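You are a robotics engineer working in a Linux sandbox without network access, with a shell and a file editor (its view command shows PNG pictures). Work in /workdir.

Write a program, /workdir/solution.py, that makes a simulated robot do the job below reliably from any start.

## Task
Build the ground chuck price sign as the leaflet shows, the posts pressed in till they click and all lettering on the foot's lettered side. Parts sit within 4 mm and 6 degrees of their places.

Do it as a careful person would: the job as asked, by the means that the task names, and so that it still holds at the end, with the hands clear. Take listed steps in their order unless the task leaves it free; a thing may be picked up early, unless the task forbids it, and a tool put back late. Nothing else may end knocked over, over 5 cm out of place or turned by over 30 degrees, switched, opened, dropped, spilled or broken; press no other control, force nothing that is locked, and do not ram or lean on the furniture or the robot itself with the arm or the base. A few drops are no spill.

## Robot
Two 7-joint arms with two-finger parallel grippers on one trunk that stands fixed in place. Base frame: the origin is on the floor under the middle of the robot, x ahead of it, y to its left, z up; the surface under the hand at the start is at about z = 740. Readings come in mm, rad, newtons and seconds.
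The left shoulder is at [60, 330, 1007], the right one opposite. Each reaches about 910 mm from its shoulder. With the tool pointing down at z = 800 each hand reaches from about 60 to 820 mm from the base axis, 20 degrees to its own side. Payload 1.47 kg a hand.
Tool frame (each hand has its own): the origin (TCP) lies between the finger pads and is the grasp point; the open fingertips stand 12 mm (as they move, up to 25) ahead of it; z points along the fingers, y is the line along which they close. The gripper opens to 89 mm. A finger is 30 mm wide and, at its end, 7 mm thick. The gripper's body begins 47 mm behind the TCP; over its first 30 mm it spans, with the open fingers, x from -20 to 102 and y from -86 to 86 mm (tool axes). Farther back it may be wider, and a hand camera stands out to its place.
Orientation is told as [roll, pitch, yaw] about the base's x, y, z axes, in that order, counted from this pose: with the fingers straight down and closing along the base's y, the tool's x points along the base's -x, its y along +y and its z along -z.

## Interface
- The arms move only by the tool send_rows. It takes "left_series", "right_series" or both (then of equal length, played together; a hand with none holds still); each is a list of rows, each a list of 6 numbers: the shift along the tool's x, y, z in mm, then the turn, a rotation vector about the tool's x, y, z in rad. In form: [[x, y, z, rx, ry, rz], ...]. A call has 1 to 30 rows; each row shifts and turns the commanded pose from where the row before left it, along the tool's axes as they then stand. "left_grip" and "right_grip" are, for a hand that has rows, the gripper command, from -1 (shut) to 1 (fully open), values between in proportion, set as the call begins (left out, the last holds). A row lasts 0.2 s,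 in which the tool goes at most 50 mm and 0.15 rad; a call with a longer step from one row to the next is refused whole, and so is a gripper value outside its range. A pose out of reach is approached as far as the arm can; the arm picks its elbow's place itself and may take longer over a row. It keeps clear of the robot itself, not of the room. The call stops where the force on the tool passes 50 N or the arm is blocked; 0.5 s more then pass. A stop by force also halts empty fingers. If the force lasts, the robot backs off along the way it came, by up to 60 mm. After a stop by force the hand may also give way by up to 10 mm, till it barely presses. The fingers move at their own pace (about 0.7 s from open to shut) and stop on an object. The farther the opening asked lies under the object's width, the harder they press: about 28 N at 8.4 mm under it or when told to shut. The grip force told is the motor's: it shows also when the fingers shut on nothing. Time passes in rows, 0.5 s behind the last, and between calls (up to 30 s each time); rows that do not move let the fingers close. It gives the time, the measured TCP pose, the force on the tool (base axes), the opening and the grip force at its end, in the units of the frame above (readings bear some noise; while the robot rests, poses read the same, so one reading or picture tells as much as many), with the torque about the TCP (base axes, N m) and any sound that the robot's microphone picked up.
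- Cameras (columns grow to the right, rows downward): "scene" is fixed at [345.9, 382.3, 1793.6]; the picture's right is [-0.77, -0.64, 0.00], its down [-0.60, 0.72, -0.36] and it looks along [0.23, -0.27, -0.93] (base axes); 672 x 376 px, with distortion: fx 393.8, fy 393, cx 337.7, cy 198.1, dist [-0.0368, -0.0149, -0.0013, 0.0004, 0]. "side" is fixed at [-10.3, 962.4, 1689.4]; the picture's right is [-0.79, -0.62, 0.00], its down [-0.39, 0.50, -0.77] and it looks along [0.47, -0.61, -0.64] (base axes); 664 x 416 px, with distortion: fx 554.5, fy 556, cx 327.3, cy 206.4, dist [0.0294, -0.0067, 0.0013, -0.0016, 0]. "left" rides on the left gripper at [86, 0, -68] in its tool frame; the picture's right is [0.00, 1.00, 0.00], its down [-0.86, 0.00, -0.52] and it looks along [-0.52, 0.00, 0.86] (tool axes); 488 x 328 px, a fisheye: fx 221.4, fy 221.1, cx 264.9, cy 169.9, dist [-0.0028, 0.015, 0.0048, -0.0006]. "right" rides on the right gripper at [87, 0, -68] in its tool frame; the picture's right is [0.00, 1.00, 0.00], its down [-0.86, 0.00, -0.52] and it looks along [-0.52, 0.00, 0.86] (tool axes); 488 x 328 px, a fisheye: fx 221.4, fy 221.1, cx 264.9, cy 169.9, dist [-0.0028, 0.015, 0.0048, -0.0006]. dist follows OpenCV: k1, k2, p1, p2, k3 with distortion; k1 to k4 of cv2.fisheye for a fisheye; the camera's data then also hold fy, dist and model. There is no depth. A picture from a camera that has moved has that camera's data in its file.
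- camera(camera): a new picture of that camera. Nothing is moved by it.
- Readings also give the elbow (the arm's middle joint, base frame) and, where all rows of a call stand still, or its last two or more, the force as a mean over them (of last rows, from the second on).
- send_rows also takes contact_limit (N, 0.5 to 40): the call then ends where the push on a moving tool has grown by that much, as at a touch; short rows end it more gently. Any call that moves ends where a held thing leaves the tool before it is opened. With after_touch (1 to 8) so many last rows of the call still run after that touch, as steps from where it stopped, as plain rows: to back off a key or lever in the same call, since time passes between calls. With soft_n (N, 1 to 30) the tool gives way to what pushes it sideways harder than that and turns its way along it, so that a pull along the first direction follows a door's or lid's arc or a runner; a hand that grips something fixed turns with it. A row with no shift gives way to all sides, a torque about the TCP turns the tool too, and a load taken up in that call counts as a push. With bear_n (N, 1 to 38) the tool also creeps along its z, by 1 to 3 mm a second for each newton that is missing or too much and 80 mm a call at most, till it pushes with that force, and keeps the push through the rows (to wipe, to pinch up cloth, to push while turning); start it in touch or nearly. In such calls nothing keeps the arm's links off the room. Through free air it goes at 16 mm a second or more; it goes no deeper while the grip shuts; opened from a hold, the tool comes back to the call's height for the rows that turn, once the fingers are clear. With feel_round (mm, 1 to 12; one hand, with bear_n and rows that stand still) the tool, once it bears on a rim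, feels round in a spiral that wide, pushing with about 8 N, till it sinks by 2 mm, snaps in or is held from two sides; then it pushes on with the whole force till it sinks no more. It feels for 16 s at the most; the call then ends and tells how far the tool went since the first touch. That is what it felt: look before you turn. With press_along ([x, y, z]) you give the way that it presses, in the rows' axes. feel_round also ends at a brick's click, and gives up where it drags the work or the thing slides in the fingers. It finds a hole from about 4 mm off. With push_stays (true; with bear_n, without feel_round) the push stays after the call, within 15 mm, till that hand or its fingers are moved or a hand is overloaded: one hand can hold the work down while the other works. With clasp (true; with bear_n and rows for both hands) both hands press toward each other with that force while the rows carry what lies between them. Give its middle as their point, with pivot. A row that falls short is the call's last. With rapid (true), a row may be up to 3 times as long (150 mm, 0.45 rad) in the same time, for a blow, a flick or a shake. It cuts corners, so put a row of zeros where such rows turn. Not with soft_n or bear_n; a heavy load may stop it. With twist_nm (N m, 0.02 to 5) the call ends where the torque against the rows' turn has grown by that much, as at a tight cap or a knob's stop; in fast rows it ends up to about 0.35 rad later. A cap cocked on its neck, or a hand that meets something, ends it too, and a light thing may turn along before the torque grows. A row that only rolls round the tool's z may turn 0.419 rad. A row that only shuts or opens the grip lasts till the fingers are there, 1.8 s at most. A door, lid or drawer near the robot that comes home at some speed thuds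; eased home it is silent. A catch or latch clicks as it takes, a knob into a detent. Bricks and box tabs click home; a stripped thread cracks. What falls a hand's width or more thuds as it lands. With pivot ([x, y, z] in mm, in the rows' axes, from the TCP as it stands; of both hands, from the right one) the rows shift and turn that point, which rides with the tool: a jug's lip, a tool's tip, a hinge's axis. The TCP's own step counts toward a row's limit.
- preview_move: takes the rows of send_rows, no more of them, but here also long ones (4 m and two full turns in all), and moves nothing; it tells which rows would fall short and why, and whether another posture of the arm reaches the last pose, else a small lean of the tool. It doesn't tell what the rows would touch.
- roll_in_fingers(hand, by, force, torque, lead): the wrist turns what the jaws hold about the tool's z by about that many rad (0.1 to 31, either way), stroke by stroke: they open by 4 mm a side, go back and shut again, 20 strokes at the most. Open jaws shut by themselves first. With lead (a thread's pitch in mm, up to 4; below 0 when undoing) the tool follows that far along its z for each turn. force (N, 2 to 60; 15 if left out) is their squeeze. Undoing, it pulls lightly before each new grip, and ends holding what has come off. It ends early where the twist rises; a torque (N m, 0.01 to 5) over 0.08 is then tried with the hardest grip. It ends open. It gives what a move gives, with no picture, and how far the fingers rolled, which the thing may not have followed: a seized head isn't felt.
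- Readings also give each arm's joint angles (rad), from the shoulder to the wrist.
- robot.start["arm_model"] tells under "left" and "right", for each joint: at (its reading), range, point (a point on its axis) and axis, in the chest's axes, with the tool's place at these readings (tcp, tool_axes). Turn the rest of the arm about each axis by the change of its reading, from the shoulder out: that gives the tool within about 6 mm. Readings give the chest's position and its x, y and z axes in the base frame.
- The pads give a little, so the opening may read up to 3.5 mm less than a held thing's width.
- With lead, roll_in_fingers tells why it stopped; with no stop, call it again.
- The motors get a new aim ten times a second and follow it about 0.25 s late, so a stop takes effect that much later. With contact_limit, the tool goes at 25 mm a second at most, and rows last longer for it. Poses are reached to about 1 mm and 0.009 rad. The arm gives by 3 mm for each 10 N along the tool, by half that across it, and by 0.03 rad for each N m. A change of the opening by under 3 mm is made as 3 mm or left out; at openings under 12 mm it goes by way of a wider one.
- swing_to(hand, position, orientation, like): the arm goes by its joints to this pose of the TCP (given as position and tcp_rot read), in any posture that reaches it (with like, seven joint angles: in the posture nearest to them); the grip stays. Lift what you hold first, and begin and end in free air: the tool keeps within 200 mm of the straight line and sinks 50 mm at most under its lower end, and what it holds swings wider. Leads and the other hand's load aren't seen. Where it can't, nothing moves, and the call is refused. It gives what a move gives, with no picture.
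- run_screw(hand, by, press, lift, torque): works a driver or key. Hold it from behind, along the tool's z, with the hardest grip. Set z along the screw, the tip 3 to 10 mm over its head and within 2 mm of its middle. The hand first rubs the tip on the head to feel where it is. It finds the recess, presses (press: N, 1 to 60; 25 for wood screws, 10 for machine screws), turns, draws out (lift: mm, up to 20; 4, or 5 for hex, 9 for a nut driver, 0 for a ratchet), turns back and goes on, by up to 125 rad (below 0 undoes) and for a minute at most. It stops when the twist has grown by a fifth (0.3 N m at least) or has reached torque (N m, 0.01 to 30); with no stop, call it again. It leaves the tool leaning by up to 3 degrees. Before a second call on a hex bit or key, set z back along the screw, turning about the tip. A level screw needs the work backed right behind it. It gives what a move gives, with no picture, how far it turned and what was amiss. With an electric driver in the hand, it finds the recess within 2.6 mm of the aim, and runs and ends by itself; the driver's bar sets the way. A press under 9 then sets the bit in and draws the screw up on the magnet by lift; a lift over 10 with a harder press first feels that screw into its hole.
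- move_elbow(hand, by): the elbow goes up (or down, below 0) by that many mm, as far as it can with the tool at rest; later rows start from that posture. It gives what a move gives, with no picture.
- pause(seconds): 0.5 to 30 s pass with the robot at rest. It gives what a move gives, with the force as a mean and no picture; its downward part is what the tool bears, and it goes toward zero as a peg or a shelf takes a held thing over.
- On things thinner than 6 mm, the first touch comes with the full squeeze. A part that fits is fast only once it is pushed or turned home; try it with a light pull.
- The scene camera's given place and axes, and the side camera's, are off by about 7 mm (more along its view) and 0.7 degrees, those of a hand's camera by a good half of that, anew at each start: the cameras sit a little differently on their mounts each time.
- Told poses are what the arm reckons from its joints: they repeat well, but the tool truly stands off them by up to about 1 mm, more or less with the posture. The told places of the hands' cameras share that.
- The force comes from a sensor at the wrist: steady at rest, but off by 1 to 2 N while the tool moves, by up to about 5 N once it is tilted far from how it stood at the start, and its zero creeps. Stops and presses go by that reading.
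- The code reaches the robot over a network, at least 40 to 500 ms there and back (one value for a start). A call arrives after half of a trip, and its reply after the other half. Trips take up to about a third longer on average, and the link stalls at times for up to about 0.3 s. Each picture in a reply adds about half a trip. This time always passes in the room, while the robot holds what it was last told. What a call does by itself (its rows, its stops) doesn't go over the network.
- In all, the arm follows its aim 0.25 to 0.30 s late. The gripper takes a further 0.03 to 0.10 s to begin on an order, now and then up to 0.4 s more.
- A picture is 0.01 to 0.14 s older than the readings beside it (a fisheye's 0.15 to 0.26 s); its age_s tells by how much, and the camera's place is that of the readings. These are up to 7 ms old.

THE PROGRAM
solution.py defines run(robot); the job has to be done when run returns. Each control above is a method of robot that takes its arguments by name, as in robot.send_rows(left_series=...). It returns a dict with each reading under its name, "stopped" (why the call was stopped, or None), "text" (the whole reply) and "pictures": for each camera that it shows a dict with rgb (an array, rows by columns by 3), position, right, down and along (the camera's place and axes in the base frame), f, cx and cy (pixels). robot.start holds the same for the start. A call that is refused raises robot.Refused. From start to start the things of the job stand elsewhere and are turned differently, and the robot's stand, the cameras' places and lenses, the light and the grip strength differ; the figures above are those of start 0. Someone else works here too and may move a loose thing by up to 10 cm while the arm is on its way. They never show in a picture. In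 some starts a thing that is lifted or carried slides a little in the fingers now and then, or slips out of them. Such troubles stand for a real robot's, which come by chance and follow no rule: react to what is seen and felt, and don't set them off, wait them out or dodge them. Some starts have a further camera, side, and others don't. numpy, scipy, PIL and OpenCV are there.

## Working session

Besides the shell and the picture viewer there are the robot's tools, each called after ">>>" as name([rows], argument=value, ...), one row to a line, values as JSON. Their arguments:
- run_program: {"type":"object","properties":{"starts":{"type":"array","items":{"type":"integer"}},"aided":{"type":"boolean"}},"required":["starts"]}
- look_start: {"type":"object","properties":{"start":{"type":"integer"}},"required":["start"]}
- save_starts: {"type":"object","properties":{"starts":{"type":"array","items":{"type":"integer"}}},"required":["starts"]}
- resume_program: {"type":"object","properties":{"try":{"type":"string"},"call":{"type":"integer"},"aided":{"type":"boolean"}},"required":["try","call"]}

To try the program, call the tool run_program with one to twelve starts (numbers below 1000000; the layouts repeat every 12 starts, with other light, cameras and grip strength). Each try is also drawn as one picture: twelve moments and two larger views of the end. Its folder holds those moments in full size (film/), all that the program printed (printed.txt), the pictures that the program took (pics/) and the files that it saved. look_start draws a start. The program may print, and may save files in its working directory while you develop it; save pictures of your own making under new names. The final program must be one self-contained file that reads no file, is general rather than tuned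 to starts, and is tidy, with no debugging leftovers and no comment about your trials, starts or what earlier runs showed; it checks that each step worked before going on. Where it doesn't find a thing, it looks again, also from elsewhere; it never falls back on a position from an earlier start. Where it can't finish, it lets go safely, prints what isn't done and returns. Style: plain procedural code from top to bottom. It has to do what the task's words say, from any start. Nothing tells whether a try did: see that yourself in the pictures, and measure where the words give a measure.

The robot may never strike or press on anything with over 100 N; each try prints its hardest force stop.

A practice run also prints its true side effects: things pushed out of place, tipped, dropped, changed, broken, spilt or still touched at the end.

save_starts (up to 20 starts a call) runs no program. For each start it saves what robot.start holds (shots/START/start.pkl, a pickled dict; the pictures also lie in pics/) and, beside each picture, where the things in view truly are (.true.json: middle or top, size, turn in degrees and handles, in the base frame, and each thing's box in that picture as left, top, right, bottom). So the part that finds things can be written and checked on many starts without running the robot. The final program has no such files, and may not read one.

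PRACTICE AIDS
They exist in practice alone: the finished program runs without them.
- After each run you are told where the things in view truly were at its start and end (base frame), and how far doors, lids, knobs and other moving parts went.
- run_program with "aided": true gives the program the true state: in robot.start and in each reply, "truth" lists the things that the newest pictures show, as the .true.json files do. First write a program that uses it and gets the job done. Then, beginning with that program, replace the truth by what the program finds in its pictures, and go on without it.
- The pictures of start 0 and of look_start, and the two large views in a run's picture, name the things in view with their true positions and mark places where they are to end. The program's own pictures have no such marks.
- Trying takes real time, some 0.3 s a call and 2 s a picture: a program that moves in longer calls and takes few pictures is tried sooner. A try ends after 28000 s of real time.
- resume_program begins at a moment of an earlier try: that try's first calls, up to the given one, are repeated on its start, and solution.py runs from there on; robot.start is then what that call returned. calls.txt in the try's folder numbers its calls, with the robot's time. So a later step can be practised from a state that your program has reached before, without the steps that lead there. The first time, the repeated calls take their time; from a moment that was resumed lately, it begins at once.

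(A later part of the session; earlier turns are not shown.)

```bash
cd /workdir; ls; wc -l src/*.py; cat build.py py
```

```text
__pycache__
build.py
dev.py
lib0.py
pics
py
runs
shots
sign.py
solution.py
src
start0
tmp
vis0.py
  131 src/a_geometry.py
  101 src/b_shapes.py
  193 src/c_camera.py
  217 src/d_finding.py
  252 src/e_arms.py
  176 src/f_planning.py
 1070 total
import glob
open('/workdir/sign.py','w').write(''.join(open(f).read() for f in sorted(glob.glob('/workdir/src/*.py'))))
#!/bin/bash
cd /workdir; python build.py; PYTHONPATH=/workdir:$PYTHONPATH python "$@"
```

```bash
cd /workdir; cat src/a_geometry.py src/b_shapes.py
```

```text
"""Builds the ground chuck price sign with two arms and their hand cameras.

Lengths are in mm, angles in rad, poses are 4 x 4 matrices in the base frame. A part's own frame has
X along its width, Y through its thickness and Z up from its lower end; its lettering faces -Y.
"""
from itertools import product
from types import SimpleNamespace as Record

import cv2
import numpy as np
from numpy.linalg import inv, norm
from scipy import ndimage
from scipy.spatial.transform import Rotation

HANDS = ('left', 'right')
OTHER = {'left': 'right', 'right': 'left'}
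TABLE = 740.0
OPEN = 88.8
X, Y, Z = np.eye(3)

S = Record()  # what the robot knows at present; filled in by begin()


class Setback(Exception):
    """A step did not work out and has to be tried anew."""


# ---------------------------------------------------------------- poses and boxes

def pose(at=(0, 0, 0), turn=(0, 0, 0)):
    """Poses from places and rotation vectors."""
    at, turn = np.broadcast_arrays(np.asarray(at, float), np.asarray(turn, float))
    T = np.zeros((at.size // 3, 4, 4))
    T[:, :3, :3] = Rotation.from_rotvec(np.array(turn).reshape(-1, 3)).as_matrix()
    T[:, :3, 3] = at.reshape(-1, 3)
    T[:, 3, 3] = 1
    return T.reshape(at.shape[:-1] + (4, 4))


def axes_pose(at, x, y, z):
    T = np.eye(4)
    T[:3] = np.c_[x, y, z, at]
    return T


def put(T, points):
    return points @ T[..., :3, :3].swapaxes(-1, -2) + T[..., None, :3, 3]


def step_between(A, B):
    """The shift and turn, in A's axes, that lead from A to B."""
    D = inv(A) @ B
    return np.r_[D[:3, 3], Rotation.from_matrix(D[:3, :3]).as_rotvec()]


def unit(v):
    return v / np.maximum(norm(v, axis=-1, keepdims=True), 1e-9)


FACING_AWAY = pose(turn=np.pi * Z)
POINTING_DOWN = pose(turn=np.pi * Y)


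def box(x, y, z):
    """A box from a width or a span per axis: its pose, then a row of half sizes and a rounding radius."""
    spans = np.array([(-s / 2, s / 2) if np.isscalar(s) else s for s in (x, y, z)], float)
    return np.vstack([pose(spans.mean(1)), np.r_[np.ptp(spans, axis=1) / 2, 0]])


def rods(a, b, radius):
    """Rounded boxes along the stretches from a to b."""
    z = unit(b - a)
    x = unit(np.cross(z, [0.31, 0.57, 0.76]))
    out = np.zeros(a.shape[:-1] + (5, 4))
    out[..., :3, :] = np.stack([x, np.cross(z, x), z, (a + b) / 2], -1)
    out[..., 3, 3] = 1
    out[..., 4, 2] = norm(b - a, axis=-1) / 2
    out[..., 4, 3] = radius
    return out


def placed(T, boxes):
    frames = T[..., None, :, :] @ boxes[..., :4, :]
    return np.concatenate([frames, np.broadcast_to(boxes[..., 4:, :], frames.shape[:-2] + (1, 4))], -2)


def corners(boxes):
    signs = np.array(list(product((-1, 1), repeat=3)))
    return put(boxes[:, :4], signs * boxes[:, None, 4, :3]).reshape(-1, 3)


def distance_to(points, boxes):
    """Distances from points to boxes, with the boxes on the last axis; negative inside."""
    local = np.einsum('...mi,mij->...mj', points[..., None, :] - boxes[:, :3, 3], boxes[:, :3, :3])
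    over = abs(local) - boxes[:, 4, :3]
    return norm(np.maximum(over, 0), axis=-1) + np.minimum(over.max(-1), 0) - boxes[:, 4, 3]


def gaps(a, b):
    """The widest separation of each pair of boxes along their 15 separating axes."""
    R = a[:, :3, :3].swapaxes(1, 2) @ b[:, :3, :3]
    d = np.einsum('ni,nij->nj', b[:, :3, 3] - a[:, :3, 3], a[:, :3, :3])
    own, theirs = np.broadcast_to(np.eye(3), R.shape), R.swapaxes(1, 2)
    crossed = np.cross(own[:, :, None], theirs[:, None]).reshape(-1, 9, 3)
    axes = np.concatenate([own, theirs, unit(crossed + 1e-6)], 1)
    apart = abs(axes @ d[..., None]) - abs(axes) @ a[:, 4, :3, None] - abs(axes @ R) @ b[:, 4, :3, None]
    return apart.max((1, 2)) - a[:, 4, 3] - b[:, 4, 3]


def clearance(moving, fixed, most=30.0):
    """For each set of moving boxes, how far it stays from the fixed ones, up to `most`."""
    sets = moving.reshape((-1,) + moving.shape[-3:])
    out = np.full(len(sets), float(most))
    for first in range(0, len(sets) if len(fixed) else 0, 200):
        some = sets[first:first + 200]
        radius = norm(some[..., 4, :3], axis=-1) + some[..., 4, 3]
        n, k, m = np.nonzero(distance_to(some[..., :3, 3], fixed) - radius[..., None] < most)
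        if len(n):
            np.minimum.at(out, first + n, gaps(some[n, k], fixed[m]))
    return out.reshape(moving.shape[:-3])


def blocked(eye, points, boxes, pad=0.0):
    """Which points have one of the boxes between them and the eye."""
    half = (boxes[:, 4, :3] + boxes[:, 4, 3:] + pad)[..., None]
    to_box = boxes[:, :3, :3].swapaxes(1, 2)
    start = to_box @ (eye - boxes[:, :3, 3])[..., None]
    way = to_box @ (points - eye).T + 1e-9
    t0, t1 = (-half - start) / way, (half - start) / way
    enter, leave = np.minimum(t0, t1).max(1), np.maximum(t0, t1).min(1)
    return ((enter < leave) & (enter > 0) & (enter < 1)).any(0)


# ---------------------------------------------------------------- shapes of the parts and of the hand

def edge_rows(points, along, face_a, face_b, widths, is_rim=False):
    return [np.r_[p, along, face_a, face_b, widths, is_rim] for p in points]


def spread(half, step=4.0):
    """Places along an edge that keep off its corners."""
    return np.linspace(2 - half, half - 2, int(2 * half / step)) if half >= step else np.zeros(1)


def box_edges(boxes, outlined):
    """Points on the outer edges of the outlined boxes, with each edge's direction and its two faces."""
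    rows = []
    for b, a, su, sv in product(outlined, range(3), (-1, 1), (-1, 1)):
        u, v, half = (a + 1) % 3, (a + 2) % 3, b[4, :3]
        along, face_u, face_v = b[:3, a], su * b[:3, u], sv * b[:3, v]
        points = b[:3, 3] + half[u] * face_u + half[v] * face_v + spread(half[a], max(4, half[a] / 14))[:, None] * along
        beside = points + 0.2 * np.array([face_u + face_v, face_u - face_v, face_v - face_u])[:, None]
        if half[a] > 2.7:
            free = distance_to(beside, boxes).min((0, 2)) > 0
            rows += edge_rows(points[free], along, face_u, face_v, 2 * half[[v, u]])
    return rows


def rim_edges(x, z, width, depth):
    """Points on the rim of a pocket that opens upward."""
    rows = []
    for (out, along, reach, length), side in product(((X, Y, width, depth), (Y, X, depth, width)), (-1, 1)):
        points = [x, 0, z] + side * out * reach / 2 + spread(length / 2)[:, None] * along
        rows += edge_rows(points, along, Z, -side * out, (50, 50), True)
    return rows


def oval_edges(width, height, middle, thickness):
    rows = []
    for a, side in product(np.radians(np.arange(-70, 251, 8)), (-1, 1)):
        point = [width / 2 * np.cos(a), side * thickness / 2, middle + height / 2 * np.sin(a)]
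        out = unit(np.array([height * np.cos(a), 0, width * np.sin(a)]))
        rows += edge_rows([point], np.cross(Y, out), side * Y, out, (height, thickness))
    return rows


def shape(colours, boxes, more_edges=(), outlined=slice(None), text=None):
    """A kind of thing. Its first box is its body; `text` spans its lettering as (half width, Z from, Z to)."""
    boxes = np.array(boxes)
    ends = corners(boxes)
    edges = np.array(box_edges(boxes, boxes[outlined]) + list(more_edges))
    return Record(colours=colours, boxes=boxes, edges=edges, text=text, middle=(ends.min(0) + ends.max(0)) / 2,
                  size=np.ptp(ends, axis=0))


SOCKETS = (-115, 115)
SLOTS = {'$': -80, '3': -40, '.': 0, '9': 40, '8': 80}
SHAPES = {
    'foot': shape(['black'], [box(270.6, 32, (12, 36)), box(280, 100, (0, 12))],
                  [row for x in SOCKETS for row in rim_edges(x, 34, 24.6, 18.6)], text=(65, 18, 30)),
    'post': shape(['grey', 'white', 'black'], [box(24, 18, (0, 161))]),
    'rail': shape(['black'], [box(204, 18, (0, 22)), box(218, 6, (3, 22))],
                  [row for x in SLOTS.values() for row in rim_edges(x, 20, 30.6, 6.6)], text=(55, 6, 16)),
    'tile': shape(['yellow'], [box(36, 12, (12, 64)), box(30, 6, (0, 12))], text=(15, 15, 61)),
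    'panel': shape(['red'], [box(218, 6, (0, 52))], text=(90, 17, 37)),
    'bar': shape(['black'], [box(264, 27, (0, 20)), box(37, 18.6, (20, 30))], rim_edges(0, 28, 20.6, 6.6)),
    'flag': shape(['orange'], [box(60, 6, (15.5, 50.5)), box(20, 6, (0, 11)), box(98, 6, (26, 40)), box(16, 6, (11, 55))],
                  oval_edges(104, 44, 33, 6), slice(1, 2), text=(36, 26, 39)),
    'spare panel': shape(['blue'], [box(218, 6, (0, 52))]),
    'tile holder': shape(['grey'], [box(260, 50, (0, 20))]),
    'post holder': shape(['grey'], [box(260, 50, (0, 28))]),
    'panel holder': shape(['grey'], [box(250, 50, (0, 16))]),
    'flag holder': shape(['grey'], [box(120, 50, (0, 20))]),
    'leaflet': shape(['white'], [box(420, 193, (0, 4)), *placed(pose(-96 * Y, -0.47 * X), box(420, (0, 2), (0, 297))[None])],
                     outlined=slice(1)),
}
# Where a part can be gripped: a block of it, and the axes along which the fingers may close on that block.
GRIP_BLOCKS = {
    'post': [(box(24, 18, (0, 161)), (0, 1))],
    'rail': [(box(204, 18, (0, 22)), (1, 2))],
    'tile': [(box(36, 12, (12, 64)), (0, 1)), (box(26, 12, (0, 64)), (2,))],
    'panel': [(box(218, 6, (0, 52)), (1, 2))],
    'bar': [(box(264, 27, (0, 20)), (1,)), (box(26, 27, (0, 30)), (2,))],
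    'flag': [(box(64, 6, (13, 53)), (1,)), (box(20, 6, (0, 55)), (2,))],
}
ROOM = np.array([box((150, 1100), 1800, (640, TABLE)), box((1010, 1100), 1800, (TABLE, 1600)),
                 box((-200, 150), 860, (640, 1000))])


def tip(gap):
    """How far the fingertips stand ahead of the TCP at this opening."""
    return np.sqrt(55 ** 2 - (gap / 2 - 9) ** 2) - 30


def hand_boxes(gap):
    """The gripper in its tool frame: the fingers first, then their links, the camera and the housing."""
    g, t = gap / 2, tip(gap)
    fingers = [box(width, (side * (g + inner), side * (g + outer)), (t - back, t - front))
               for width, inner, outer, back, front in ((31, 0, 7.5, 40, 0), (31, 0, 12, 40, 14), (38, 1, 25, 58, 29))
               for side in (-1, 1)]
    links = [box(38, (side * 2, side * (g + 42)), (-77, t - 47)) for side in (-1, 1)]
    return np.array(fingers + links + [box((20, 103), 56, (-100, -47)), box(78, 112, (-155, -76))])
```

```bash
cd /workdir; cat src/c_camera.py src/d_finding.py
```

```text
# ---------------------------------------------------------------- hand cameras and fitting shapes to their pictures

SIGHT = unit(np.array([-0.517, 0, 0.856]))
MOUNT = axes_pose([86.5, 0, -67.6], Y, np.cross(SIGHT, Y), SIGHT)


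def project(view, points):
    """Pixels of points that are given in a fisheye camera's own axes."""
    off_axis = np.hypot(points[..., 0], points[..., 1]) + 1e-9
    angle = np.arctan2(off_axis, points[..., 2])
    scale = angle * np.polyval(view.lens, np.minimum(angle, 1.3) ** 2) / off_axis
    return points[..., :2] * scale[..., None] * view.focal + view.centre


def pixel_rays(view, pixels):
    flat = (pixels - view.centre) / view.focal
    angle = radius = norm(flat, axis=-1, keepdims=True) + 1e-9
    for _ in range(6):
        angle = radius / np.polyval(view.lens, angle ** 2)
    return np.concatenate([np.sin(angle) * flat / radius, np.cos(angle)], -1)


def in_picture(view, pixels):
    height, width = view.rgb.shape[:2]
    u, v = pixels[..., 0], pixels[..., 1]
    return (u > 5) & (u < width - 6) & (v > 5) & (v < height - 24) & (norm(pixels - view.centre, axis=-1) < 238)


def sample(picture, pixels):
    grid = pixels.reshape(len(pixels), -1, 2).astype(np.float32)
    values = cv2.remap(picture, grid, None, cv2.INTER_LINEAR, borderMode=cv2.BORDER_REPLICATE)
    return values.reshape(pixels.shape[:-1] + picture.shape[2:])


def make_view(hand, picture, tool, robot_boxes):
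    """A picture with all that is needed to measure in it. `slack` takes up the error of the told tool pose."""
    rgb = picture['rgb'].astype(np.float32) / 255
    return Record(hand=hand, rgb=rgb, light=rgb ** 2, tool=tool, slack=Record(T=np.eye(4)), robot=robot_boxes,
                  labels=None, focal=np.array([picture['f'], picture['fy']]), centre=np.array([picture['cx'], picture['cy']]),
                  lens=np.r_[picture['dist'][::-1], 1])


def camera_of(view):
    return view.tool @ view.slack.T @ S.mount[view.hand]


def thing(kind, T):
    return Record(kind=kind, shape=SHAPES[kind], T=T, sign=None, sided=False, quality=0.0)


def middle_of(item):
    return put(item.T, item.shape.middle)[0]


def boxes_of(things):
    return np.concatenate([np.zeros((0, 5, 4))] + [placed(t.T, t.shape.boxes) for t in things])


def nearest_edges(view, pixels, normals, reach):
    """How far along each normal the picture's nearest strong edge lies, and its contrast."""
    steps = np.arange(-reach - 3, reach + 3.01, 0.5)
    across = np.arange(-2, 3)[:, None, None] * (normals[:, ::-1] * [1, -1])[:, None, None]
    profile = sample(view.light, pixels[:, None, None] + steps[:, None] * normals[:, None, None] + across).mean(1)
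    slope, contrast = (norm(ndimage.gaussian_filter1d(p, 1.5, axis=1, order=1), axis=-1)
                       for p in (profile, 295 * np.sqrt(profile)))
    peak = (slope[:, 1:-1] >= slope[:, :-2]) & (slope[:, 1:-1] > slope[:, 2:]) & (abs(steps[1:-1]) <= reach)
    k = (np.sqrt(contrast[:, 1:-1]) * peak * np.exp(-0.5 * (steps[1:-1] / reach) ** 2)).argmax(1) + 1
    n = np.arange(len(pixels))
    before, at, after = slope[n, k - 1], slope[n, k], slope[n, k + 1]
    offset = steps[k] + np.clip(0.25 * (before - after) / np.minimum(before - 2 * at + after, -1e-6), -0.5, 0.5)
    return offset, contrast[n, k] * peak.any(1)


def visible_edges(view, item, screens):
    """The edge points of a thing that should show in a view: place, direction, and the span of a face beside
    the edge that is too narrow in the picture for its two edges to be told apart."""
    camera, edges = camera_of(view), item.shape.edges
    edges = edges[in_picture(view, project(view, put(inv(camera) @ item.T, edges[:, :3])))]
    points, along, face_a, face_b, (width_a, width_b, is_rim) = *np.split(edges[:, :12], 4, 1), edges[:, 12:].T
    to_eye = (inv(item.T) @ camera)[:3, 3] - points
    lengthwise, front_a, front_b = ((unit(to_eye) * v).sum(1) for v in (along, face_a, face_b))
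    least = 4.5 * norm(to_eye, axis=1) / view.focal[0]
    narrow_a, narrow_b = ((f > 0) & (f * w < least) for f, w in ((front_a, width_a), (front_b, width_b)))
    outline = (front_a > 0) != (front_b > 0)
    crease = (front_a > 0) & (front_b > 0) & ~narrow_a & ~narrow_b
    shown = np.where(is_rim, front_a > 0.5, outline | crease) & (abs(lengthwise) < 0.95)
    span = -(narrow_a * width_a)[:, None] * face_b - (narrow_b * width_b)[:, None] * face_a
    probes = put(item.T, points + np.where(is_rim[:, None], 2.4 * face_a, 0.4 * (face_a + face_b)))[shown]
    eye = camera[:3, 3]
    hidden = blocked(eye, probes, boxes_of([item])) | blocked(eye, probes, screens, 0.3)
    hidden |= blocked(eye, probes, view.robot, 2.0)
    return np.c_[points, along, span * (1 - is_rim[:, None])][shown][~hidden]


def edge_terms(view, to_camera, edges, reach):
    """Offsets between drawn and seen edges, their weights, and how they change as the points move in camera axes."""
    points, R = put(to_camera, edges[:, :3]), to_camera[:3, :3]
    pixels = project(view, points)
    slopes = np.stack([project(view, points + 0.01 * axis) - pixels for axis in (X, Y, Z)], -1) / 0.01
    tangent = np.einsum('nij,nj->ni', slopes, edges[:, 3:6] @ R.T)
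    normals = unit(tangent[:, ::-1] * [1, -1])
    pull = np.einsum('ni,nij->nj', normals, slopes)
    span = (pull @ R * edges[:, 6:9]).sum(1)
    offset, contrast = nearest_edges(view, pixels, normals, reach + 1)
    offset -= np.clip(offset, np.minimum(span, 0), np.maximum(span, 0))
    worth = np.minimum(1, 0.8 * norm(tangent, axis=1))
    strength = worth * np.clip(contrast / 8, 0, 1) ** 2
    return Record(offset=offset, points=points, pixels=pixels, pull=pull, worth=worth, match=strength * np.exp(-offset ** 2),
                  weight=2 * strength / (1 + (4 * offset / reach) ** 2) / (1 + span ** 2 / 2))


def motion_rows(T, terms):
    """How the offsets change as the frame whose pose in camera axes is T shifts and turns along its own axes."""
    pull = terms.pull @ T[:3, :3]
    return np.c_[pull, np.cross(put(inv(T), terms.points), pull)]


def screens_near(item, eyes, others):
    """Those boxes of other things that may stand between a thing and one of the eyes."""
    boxes = boxes_of([t for t in others if t is not item])
    middle = np.broadcast_to(middle_of(item), (len(eyes), 3))
    sights = rods(middle, np.array(eyes), norm(item.shape.size) / 2)
    return boxes[clearance(boxes[:, None], sights) < 10] if len(boxes) else boxes


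def fit(views, groups, others=(), reaches=(6, 4, 3, 2, 2), slack=(0, 0)):
    """Moves groups of things until their edges lie on the edges in the views, and notes how well each then fits.

    A group is (things, doubt): its things move as one, about the middle of the first, and `doubt` gives how far
    it may be off along and about that thing's axes. The views' poses may shift and turn by `slack`.
    """
    items = [t for things, _ in groups for t in things]
    eyes = [camera_of(v)[:3, 3] for v in views]
    screens = {id(t): screens_near(t, eyes, [o for o in others if all(o is not i for i in items)]) for t in items}
    slacks = {id(v.slack): v.slack for v in views}
    doubts = [d for _, d in groups] + [np.repeat(slack, 3) + 1e-5] * len(slacks)
    stiffness = 1 / np.concatenate(doubts).astype(float) ** 2
    moved = np.zeros(len(stiffness))
    for reach in reaches:
        H, g = np.diag(stiffness), -stiffness * moved
        for k, (things, _) in enumerate(groups):
            pivot = things[0].T @ pose(things[0].shape.middle)
            for item in things:
                around = np.concatenate([screens[id(item)], boxes_of([t for t in items if t is not item])])
                found = expected = 0.0
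                for view in views:
                    n = len(groups) + list(slacks).index(id(view.slack))
                    edges, from_base = visible_edges(view, item, around), inv(camera_of(view))
                    if len(edges) < 3:
                        continue
                    terms = edge_terms(view, from_base @ item.T, edges, reach)
                    J = np.c_[motion_rows(from_base @ pivot, terms), -motion_rows(inv(S.mount[view.hand]), terms)]
                    index = np.r_[6 * k:6 * k + 6, 6 * n:6 * n + 6]
                    H[np.ix_(index, index)] += J.T @ (J * terms.weight[:, None])
                    g[index] += J.T @ (terms.weight * terms.offset)
                    found, expected = found + terms.match.sum(), expected + terms.worth.sum()
                item.quality, item.seen = found / (expected + 3), expected
        change = np.linalg.solve(H, g)
        moved += change
        for (things, _), d in zip(groups, change.reshape(-1, 6)):
            pivot = things[0].T @ pose(things[0].shape.middle)
            for item in things:
                item.T = pivot @ pose(d[:3], d[3:]) @ inv(pivot) @ item.T
        for give, d in zip(slacks.values(), change.reshape(-1, 6)[len(groups):]):
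            give.T = give.T @ pose(d[:3], d[3:])


def finger_outline(gap):
    """Points and directions along the outline of the fingers, as their own camera sees it."""
    g, t = gap / 2, tip(gap) - 1.4
    lines = [([-14.8, g, t - 32], [-14.8, g, t - 3]), ([-11, g, t], [11, g, t]), ([14.8, g + 2.5, t], [14.8, g + 4.5, t]),
             ([15.3, g + 7.3, t - 10], [15.3, g + 7.3, t - 2]), ([15.3, g + 11.6, t - 25], [15.3, g + 11.6, t - 17])]
    lines = np.concatenate([np.array(lines) * [1, side, 1] for side in (-1, 1)])
    return np.array([np.r_[p, unit(b - a), 0, 0, 0] for a, b in lines
                     for p in np.linspace(a, b, max(2, int(norm(b - a) / 2.5)))])


def find_mount(views, gap):
    """Where a camera truly sits on its hand, from the outline of the fingers in several of its views."""
    blend = Record(**{**vars(views[0]), 'light': np.mean([v.light for v in views], 0)})
    outline, stiffness, results = finger_outline(gap), 1 / np.repeat([5, 0.004], 3) ** 2, []
    for guess in product((-9, -3, 3, 9), repeat=3):
        mount = MOUNT @ pose(guess)
        for reach in (8, 6, 4, 3, 2, 2):
            terms = edge_terms(blend, inv(mount), outline, reach)
            J = -motion_rows(np.eye(4), terms)
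            d = np.linalg.solve(np.diag(stiffness) + J.T @ (J * terms.weight[:, None]),
                                J.T @ (terms.weight * terms.offset) - stiffness * step_between(MOUNT, mount))
            mount = mount @ pose(d[:3], d[3:])
        results.append((terms.weight.mean(), mount))
    return max(results, key=lambda r: r[0])[1]


# ---------------------------------------------------------------- finding things

COLOURS = ('table', 'black', 'grey', 'white', 'yellow', 'orange', 'red', 'blue', 'any')
CELL = 4.0
LAYERS = 18
WHOLE_TABLE = ((230, -680), (990, 760))
# How things may rest: a turn from upright, and a height over the table for those that stand in a holder.
UPRIGHT, ON_FACE, ON_BACK, ON_SIDE, ON_HEAD = (pose(turn=v) for v in (0 * X, X * np.pi / 2, -X * np.pi / 2,
                                                                     Y * np.pi / 2, Y * np.pi))
RESTS = {'tile': ((ON_FACE, 0), (UPRIGHT, 0), (UPRIGHT, 9), (ON_SIDE, 0), (ON_HEAD, 0)),
         'flag': ((UPRIGHT, 9), (UPRIGHT, 0), (ON_FACE, 0)), 'panel': ((UPRIGHT, 8), (UPRIGHT, 0), (ON_FACE, 0)),
         'rail': ((UPRIGHT, 0), (ON_FACE, 0), (ON_HEAD, 0)), 'bar': ((UPRIGHT, 0), (ON_FACE, 0)),
         'post': ((ON_FACE, 0), (ON_SIDE, 0)), 'spare panel': ((UPRIGHT, 8),)}
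ON_TABLE = (4, 4, 0.3, 0.002, 0.002, 0.1)
ANYHOW = (3, 3, 3, 0.1, 0.1, 0.1)


def bits(colours):
    return sum(1 << COLOURS.index(c) for c in colours)


def log_colours(view):
    return np.log(cv2.GaussianBlur(view.rgb, (0, 0), 0.7) + 0.02)


def table_colour(views):
    """The bare table's colour in one camera, as the commonest colour where the table lies."""
    points = np.array(list(product(range(300, 800, 20), range(-500, 500, 20), [TABLE])))
    values = []
    for view in views:
        pixels = project(view, put(inv(camera_of(view)), points))
        values.append(sample(log_colours(view), pixels[in_picture(view, pixels)]))
    return np.median(np.concatenate(values), 0)


def labels_of(view):
    """For each pixel the colours it may be, as bits; none where the robot is in the way."""
    if view.labels is None:
        r, g, b = np.moveaxis(log_colours(view) - S.table_colour[view.hand], -1, 0)
        warm, cool = r - g, b - g
        plain = (abs(warm + 0.15) < 0.2) & (cool > 0.15) & (cool < 0.45)
        tests = [(abs(warm) < 0.085) & (abs(cool) < 0.15) & (r > -0.75), (r < -0.68) & (abs(warm) < 0.35) & (cool > -0.25),
                 plain & (r > -1.15) & (r < 0.1), plain & (r > -0.15), (cool < -0.3) & (warm < 0.06),
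                 (warm > 0.16) & (warm < 0.68) & (cool < -0.1), (warm > 0.5) & (cool > -0.3), warm < -0.45, r > -np.inf]
        height, width = r.shape
        pixels = np.mgrid[1.5:width:4, 1.5:height:4].T
        camera = camera_of(view)
        far = put(camera, 900 * pixel_rays(view, pixels.reshape(-1, 2)))
        free = in_picture(view, pixels) & ~blocked(camera[:3, 3], far, view.robot, 2.0).reshape(pixels.shape[:2])
        free = np.kron(free, np.ones((4, 4), int))[:height, :width]
        view.labels = (sum(test << k for k, test in enumerate(np.array(tests, int))) * free).astype(np.uint16)
    return view.labels


def labels_at(view, points):
    camera = camera_of(view)
    local = put(inv(camera).astype(np.float32), points)
    u, v = np.moveaxis(np.rint(project(view, local)).astype(int), -1, 0)
    labels = labels_of(view)
    return labels[v.clip(0, labels.shape[0] - 1), u.clip(0, labels.shape[1] - 1)] * (norm(local, axis=-1) < 750)


def scan(views, zone):
    """What each view shows at each cell of the space just over a zone of the table."""
    xs, ys = (np.arange(low, high, CELL) for low, high in zip(*zone))
    cells = np.stack(np.meshgrid(xs, ys, TABLE + CELL * (np.arange(LAYERS) + 0.5), indexing='ij'), -1).astype(np.float32)
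    return Record(views=views, cells=cells, labels=np.array([labels_at(view, cells) for view in views]))


def evidence(space, colours, known):
    """How well the views agree that a cell is filled with these colours, leaving out what known things explain."""
    def count(mask):
        return (space.labels & mask > 0).sum(0, dtype=np.float32)
    votes = (count(bits(colours)) - 1.5 * count(bits(['table']))) / np.maximum(count(bits(['any'])), 2)
    for item in known:
        near = norm(space.cells[:, :, 0] - middle_of(item), axis=-1) < 0.6 * norm(item.shape.size)
        room = 4 if set(item.shape.colours) & set(colours) else 0
        votes[near] *= distance_to(space.cells[near], boxes_of([item])).min(-1) > room
    return votes.clip(-0.3, 1)


def resting(kind, rest, height):
    """The pose of a thing that rests at this height with its middle over the origin."""
    T = rest @ pose(-SHAPES[kind].middle)
    return pose([0, 0, height - put(T, corners(SHAPES[kind].boxes))[:, 2].min()]) @ T


def template(kind, T):
    """Points just within each of a resting thing's four sides, and points just outside them."""
    boxes = placed(T, SHAPES[kind].boxes)
    low, high = corners(boxes).min(0), corners(boxes).max(0)
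    high[2] = min(high[2], TABLE + (CELL if kind == 'leaflet' else CELL * LAYERS))
    inside, outside = [], []
    for out in (X, -X, Y, -Y):
        points = np.random.default_rng(0).uniform(low, high, (1500, 3))
        points += (max(low @ out, high @ out) - 2.9 - points @ out)[:, None] * out
        points = points[distance_to(points, boxes).min(1) < 0][:28]
        inside, outside = inside + list(points), outside + list(points + 9 * out)
    return np.array(inside), np.array(outside)


def guesses(space, votes, kind, poses, most=4):
    """The likeliest places and turns for a thing in each of the given resting poses."""
    seeds = np.argwhere(ndimage.maximum_filter(votes[:, :, :8].max(-1) > 0.45, 3))
    if not len(seeds):
        return []
    seeds = seeds[::1 + len(seeds) // 8000]
    margin = int(norm(SHAPES[kind].size) / 2 / CELL) + 5
    padded = np.pad(votes, ((margin, margin), (margin, margin), (0, 0)))
    strides = np.array([padded.shape[1] * LAYERS, LAYERS, 1])
    first = (seeds + margin) @ strides[:2]
    turns = pose(turn=np.arange(0, np.pi, 8 / SHAPES[kind].size.max())[:, None] * Z)
    out = []
    for T in poses:
        inside, outside = template(kind, T)
        weights = np.r_[np.full(len(inside), 1 / len(inside)), np.full(len(outside), -0.6 / len(outside))]
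        offsets = np.floor((put(turns, np.r_[inside, outside]) - TABLE * Z) / CELL + [0.5, 0.5, 0]).astype(int) @ strides
        scores = np.array([padded.ravel()[first[:, None] + o] @ weights.astype(np.float32) for o in offsets])
        for _ in range(most):
            turn, seed = np.unravel_index(scores.argmax(), scores.shape)
            if scores[turn, seed] > 0.2:
                out.append((scores[turn, seed], pose(space.cells[(*seeds[seed], 0)] * [1, 1, 0]) @ turns[turn] @ T))
            scores[:, norm(seeds - seeds[seed], axis=1) * CELL < 25] = 0
    return sorted(out, key=lambda g: -g[0])


def colour_share(views, item, others):
    """How much of a thing's surface in view has the thing's colour rather than the table's."""
    b = item.shape.boxes[0]
    local = np.array([p for p in product((-1, -0.7, -0.25, 0.25, 0.7, 1), repeat=3) if np.sum(np.abs(p) == 1) == 1])
    points = put(item.T @ b[:4], local * b[4, :3] + 0.3 * np.trunc(local))
    screens = np.concatenate([boxes_of([item]), screens_near(item, [camera_of(v)[:3, 3] for v in views], others)])
    labels = np.concatenate([labels_at(v, points[~blocked(camera_of(v)[:3, 3], points, screens)]) for v in views])
    return np.sum(labels & bits(item.shape.colours) > 0) / (np.sum(labels > 0) + 1)


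def best_views(views, item, most=5):
    middle = middle_of(item)
    showing = [v for v in views if in_picture(v, project(v, put(inv(camera_of(v)), middle)))[0]]
    return sorted(showing, key=lambda v: norm(camera_of(v)[:3, 3] - middle))[:most]


def in_own_axes(item, doubt):
    """A doubt along and about the base's axes, told in the thing's axes."""
    return np.sqrt((item.T[:3, :3].T ** 2 @ np.reshape(doubt, (2, 3)).T ** 2).T.ravel())


def about_middle(item, motion):
    """A thing's pose after a motion that is given in the base's axes, about the thing's middle."""
    middle = pose(middle_of(item))
    return middle @ motion @ inv(middle) @ item.T


def stands_raised(item):
    return item.T[2, 2] > 0.99 and TABLE + 6 < item.T[2, 3] < TABLE + 11


def holder_under(item, kind):
    return thing(kind, pose([*item.T[:2, 3], TABLE], np.arctan2(item.T[1, 0], item.T[0, 0]) * Z))


def best_fit(views, candidates, others, doubt, reaches=(5, 3, 2, 2)):
    """Fits each candidate on its own and returns the one that matches the views best."""
    for item in candidates:
        around = list(others) + ([holder_under(item, 'tile holder')] if stands_raised(item) else [])
        fit(views, [([item], in_own_axes(item, doubt))], around, reaches)
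        if item.kind != 'post':
            item.quality *= min(1, 0.3 + colour_share(views, item, around))
    return max(candidates, key=lambda t: t.quality)


def has_room(item, known):
    """Whether a thing keeps out of the known things; only a holder may have something in it."""
    solid = [k for k in known if ('holder' in k.kind) == ('holder' in item.kind) or 'foot' in (k.kind, item.kind)]
    return clearance(boxes_of([item]), boxes_of(solid)) > -2.5


def find(space, kinds, known, least=0.45):
    """The best match in a scanned space for one of these kinds of thing, or None."""
    votes = evidence(space, SHAPES[kinds[0]].colours, known)
    found = [(score, thing(kind, T)) for kind in kinds for score, T in guesses(
        space, votes, kind, [resting(kind, rest, TABLE + height) for rest, height in RESTS.get(kind, [(UPRIGHT, 0)])])]
    found.sort(key=lambda g: -g[0])
    while found:
        top, leader = found[0]
        here = [norm(middle_of(t) - middle_of(leader)) < 45 for _, t in found]
        rivals = [t for (score, t), near in zip(found, here) if near and score > 0.6 * top][:5]
        rivals += [thing(t.kind, about_middle(t, FACING_AWAY)) for t in rivals if abs(t.T[2, 2]) < 0.5]
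        found = [g for g, near in zip(found, here) if not near]
        best = best_fit(best_views(space.views, leader), rivals, known, ON_TABLE)
        best.score = top
        if best.quality > least and has_room(best, known):
            return best
    return None


def posts_in(holder, views, known):
    """The posts that stand in a holder, the likeliest first."""
    posts = [thing('post', holder.T @ pose([x, 0, 8])) for x in range(-112, 113, 4)]
    for post in posts:
        fit(best_views(views, post, 4), [([post], (1.5, 0.1, 0.1, 1e-3, 1e-3, 1e-3))], known, (2, 2))
    posts.sort(key=lambda t: -t.quality)
    return [t for k, t in enumerate(posts) if all(norm(middle_of(t) - middle_of(o)) > 30 for o in posts[:k])]


def true_up_mounts(views, item):
    """Turns each camera about the fingers until all its views agree on where a thing lies on the table."""
    shared = {hand: Record(T=np.eye(4)) for hand in HANDS}
    for view in views:
        view.slack = shared[view.hand]
    fit(views, [([item], in_own_axes(item, ON_TABLE))], reaches=(5, 4, 3, 3, 2, 2), slack=(0.2, 0.005))
    for hand in HANDS:
        S.mount[hand] = shared[hand].T @ S.mount[hand]
    for view in views:
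        view.slack = Record(T=np.eye(4))
```

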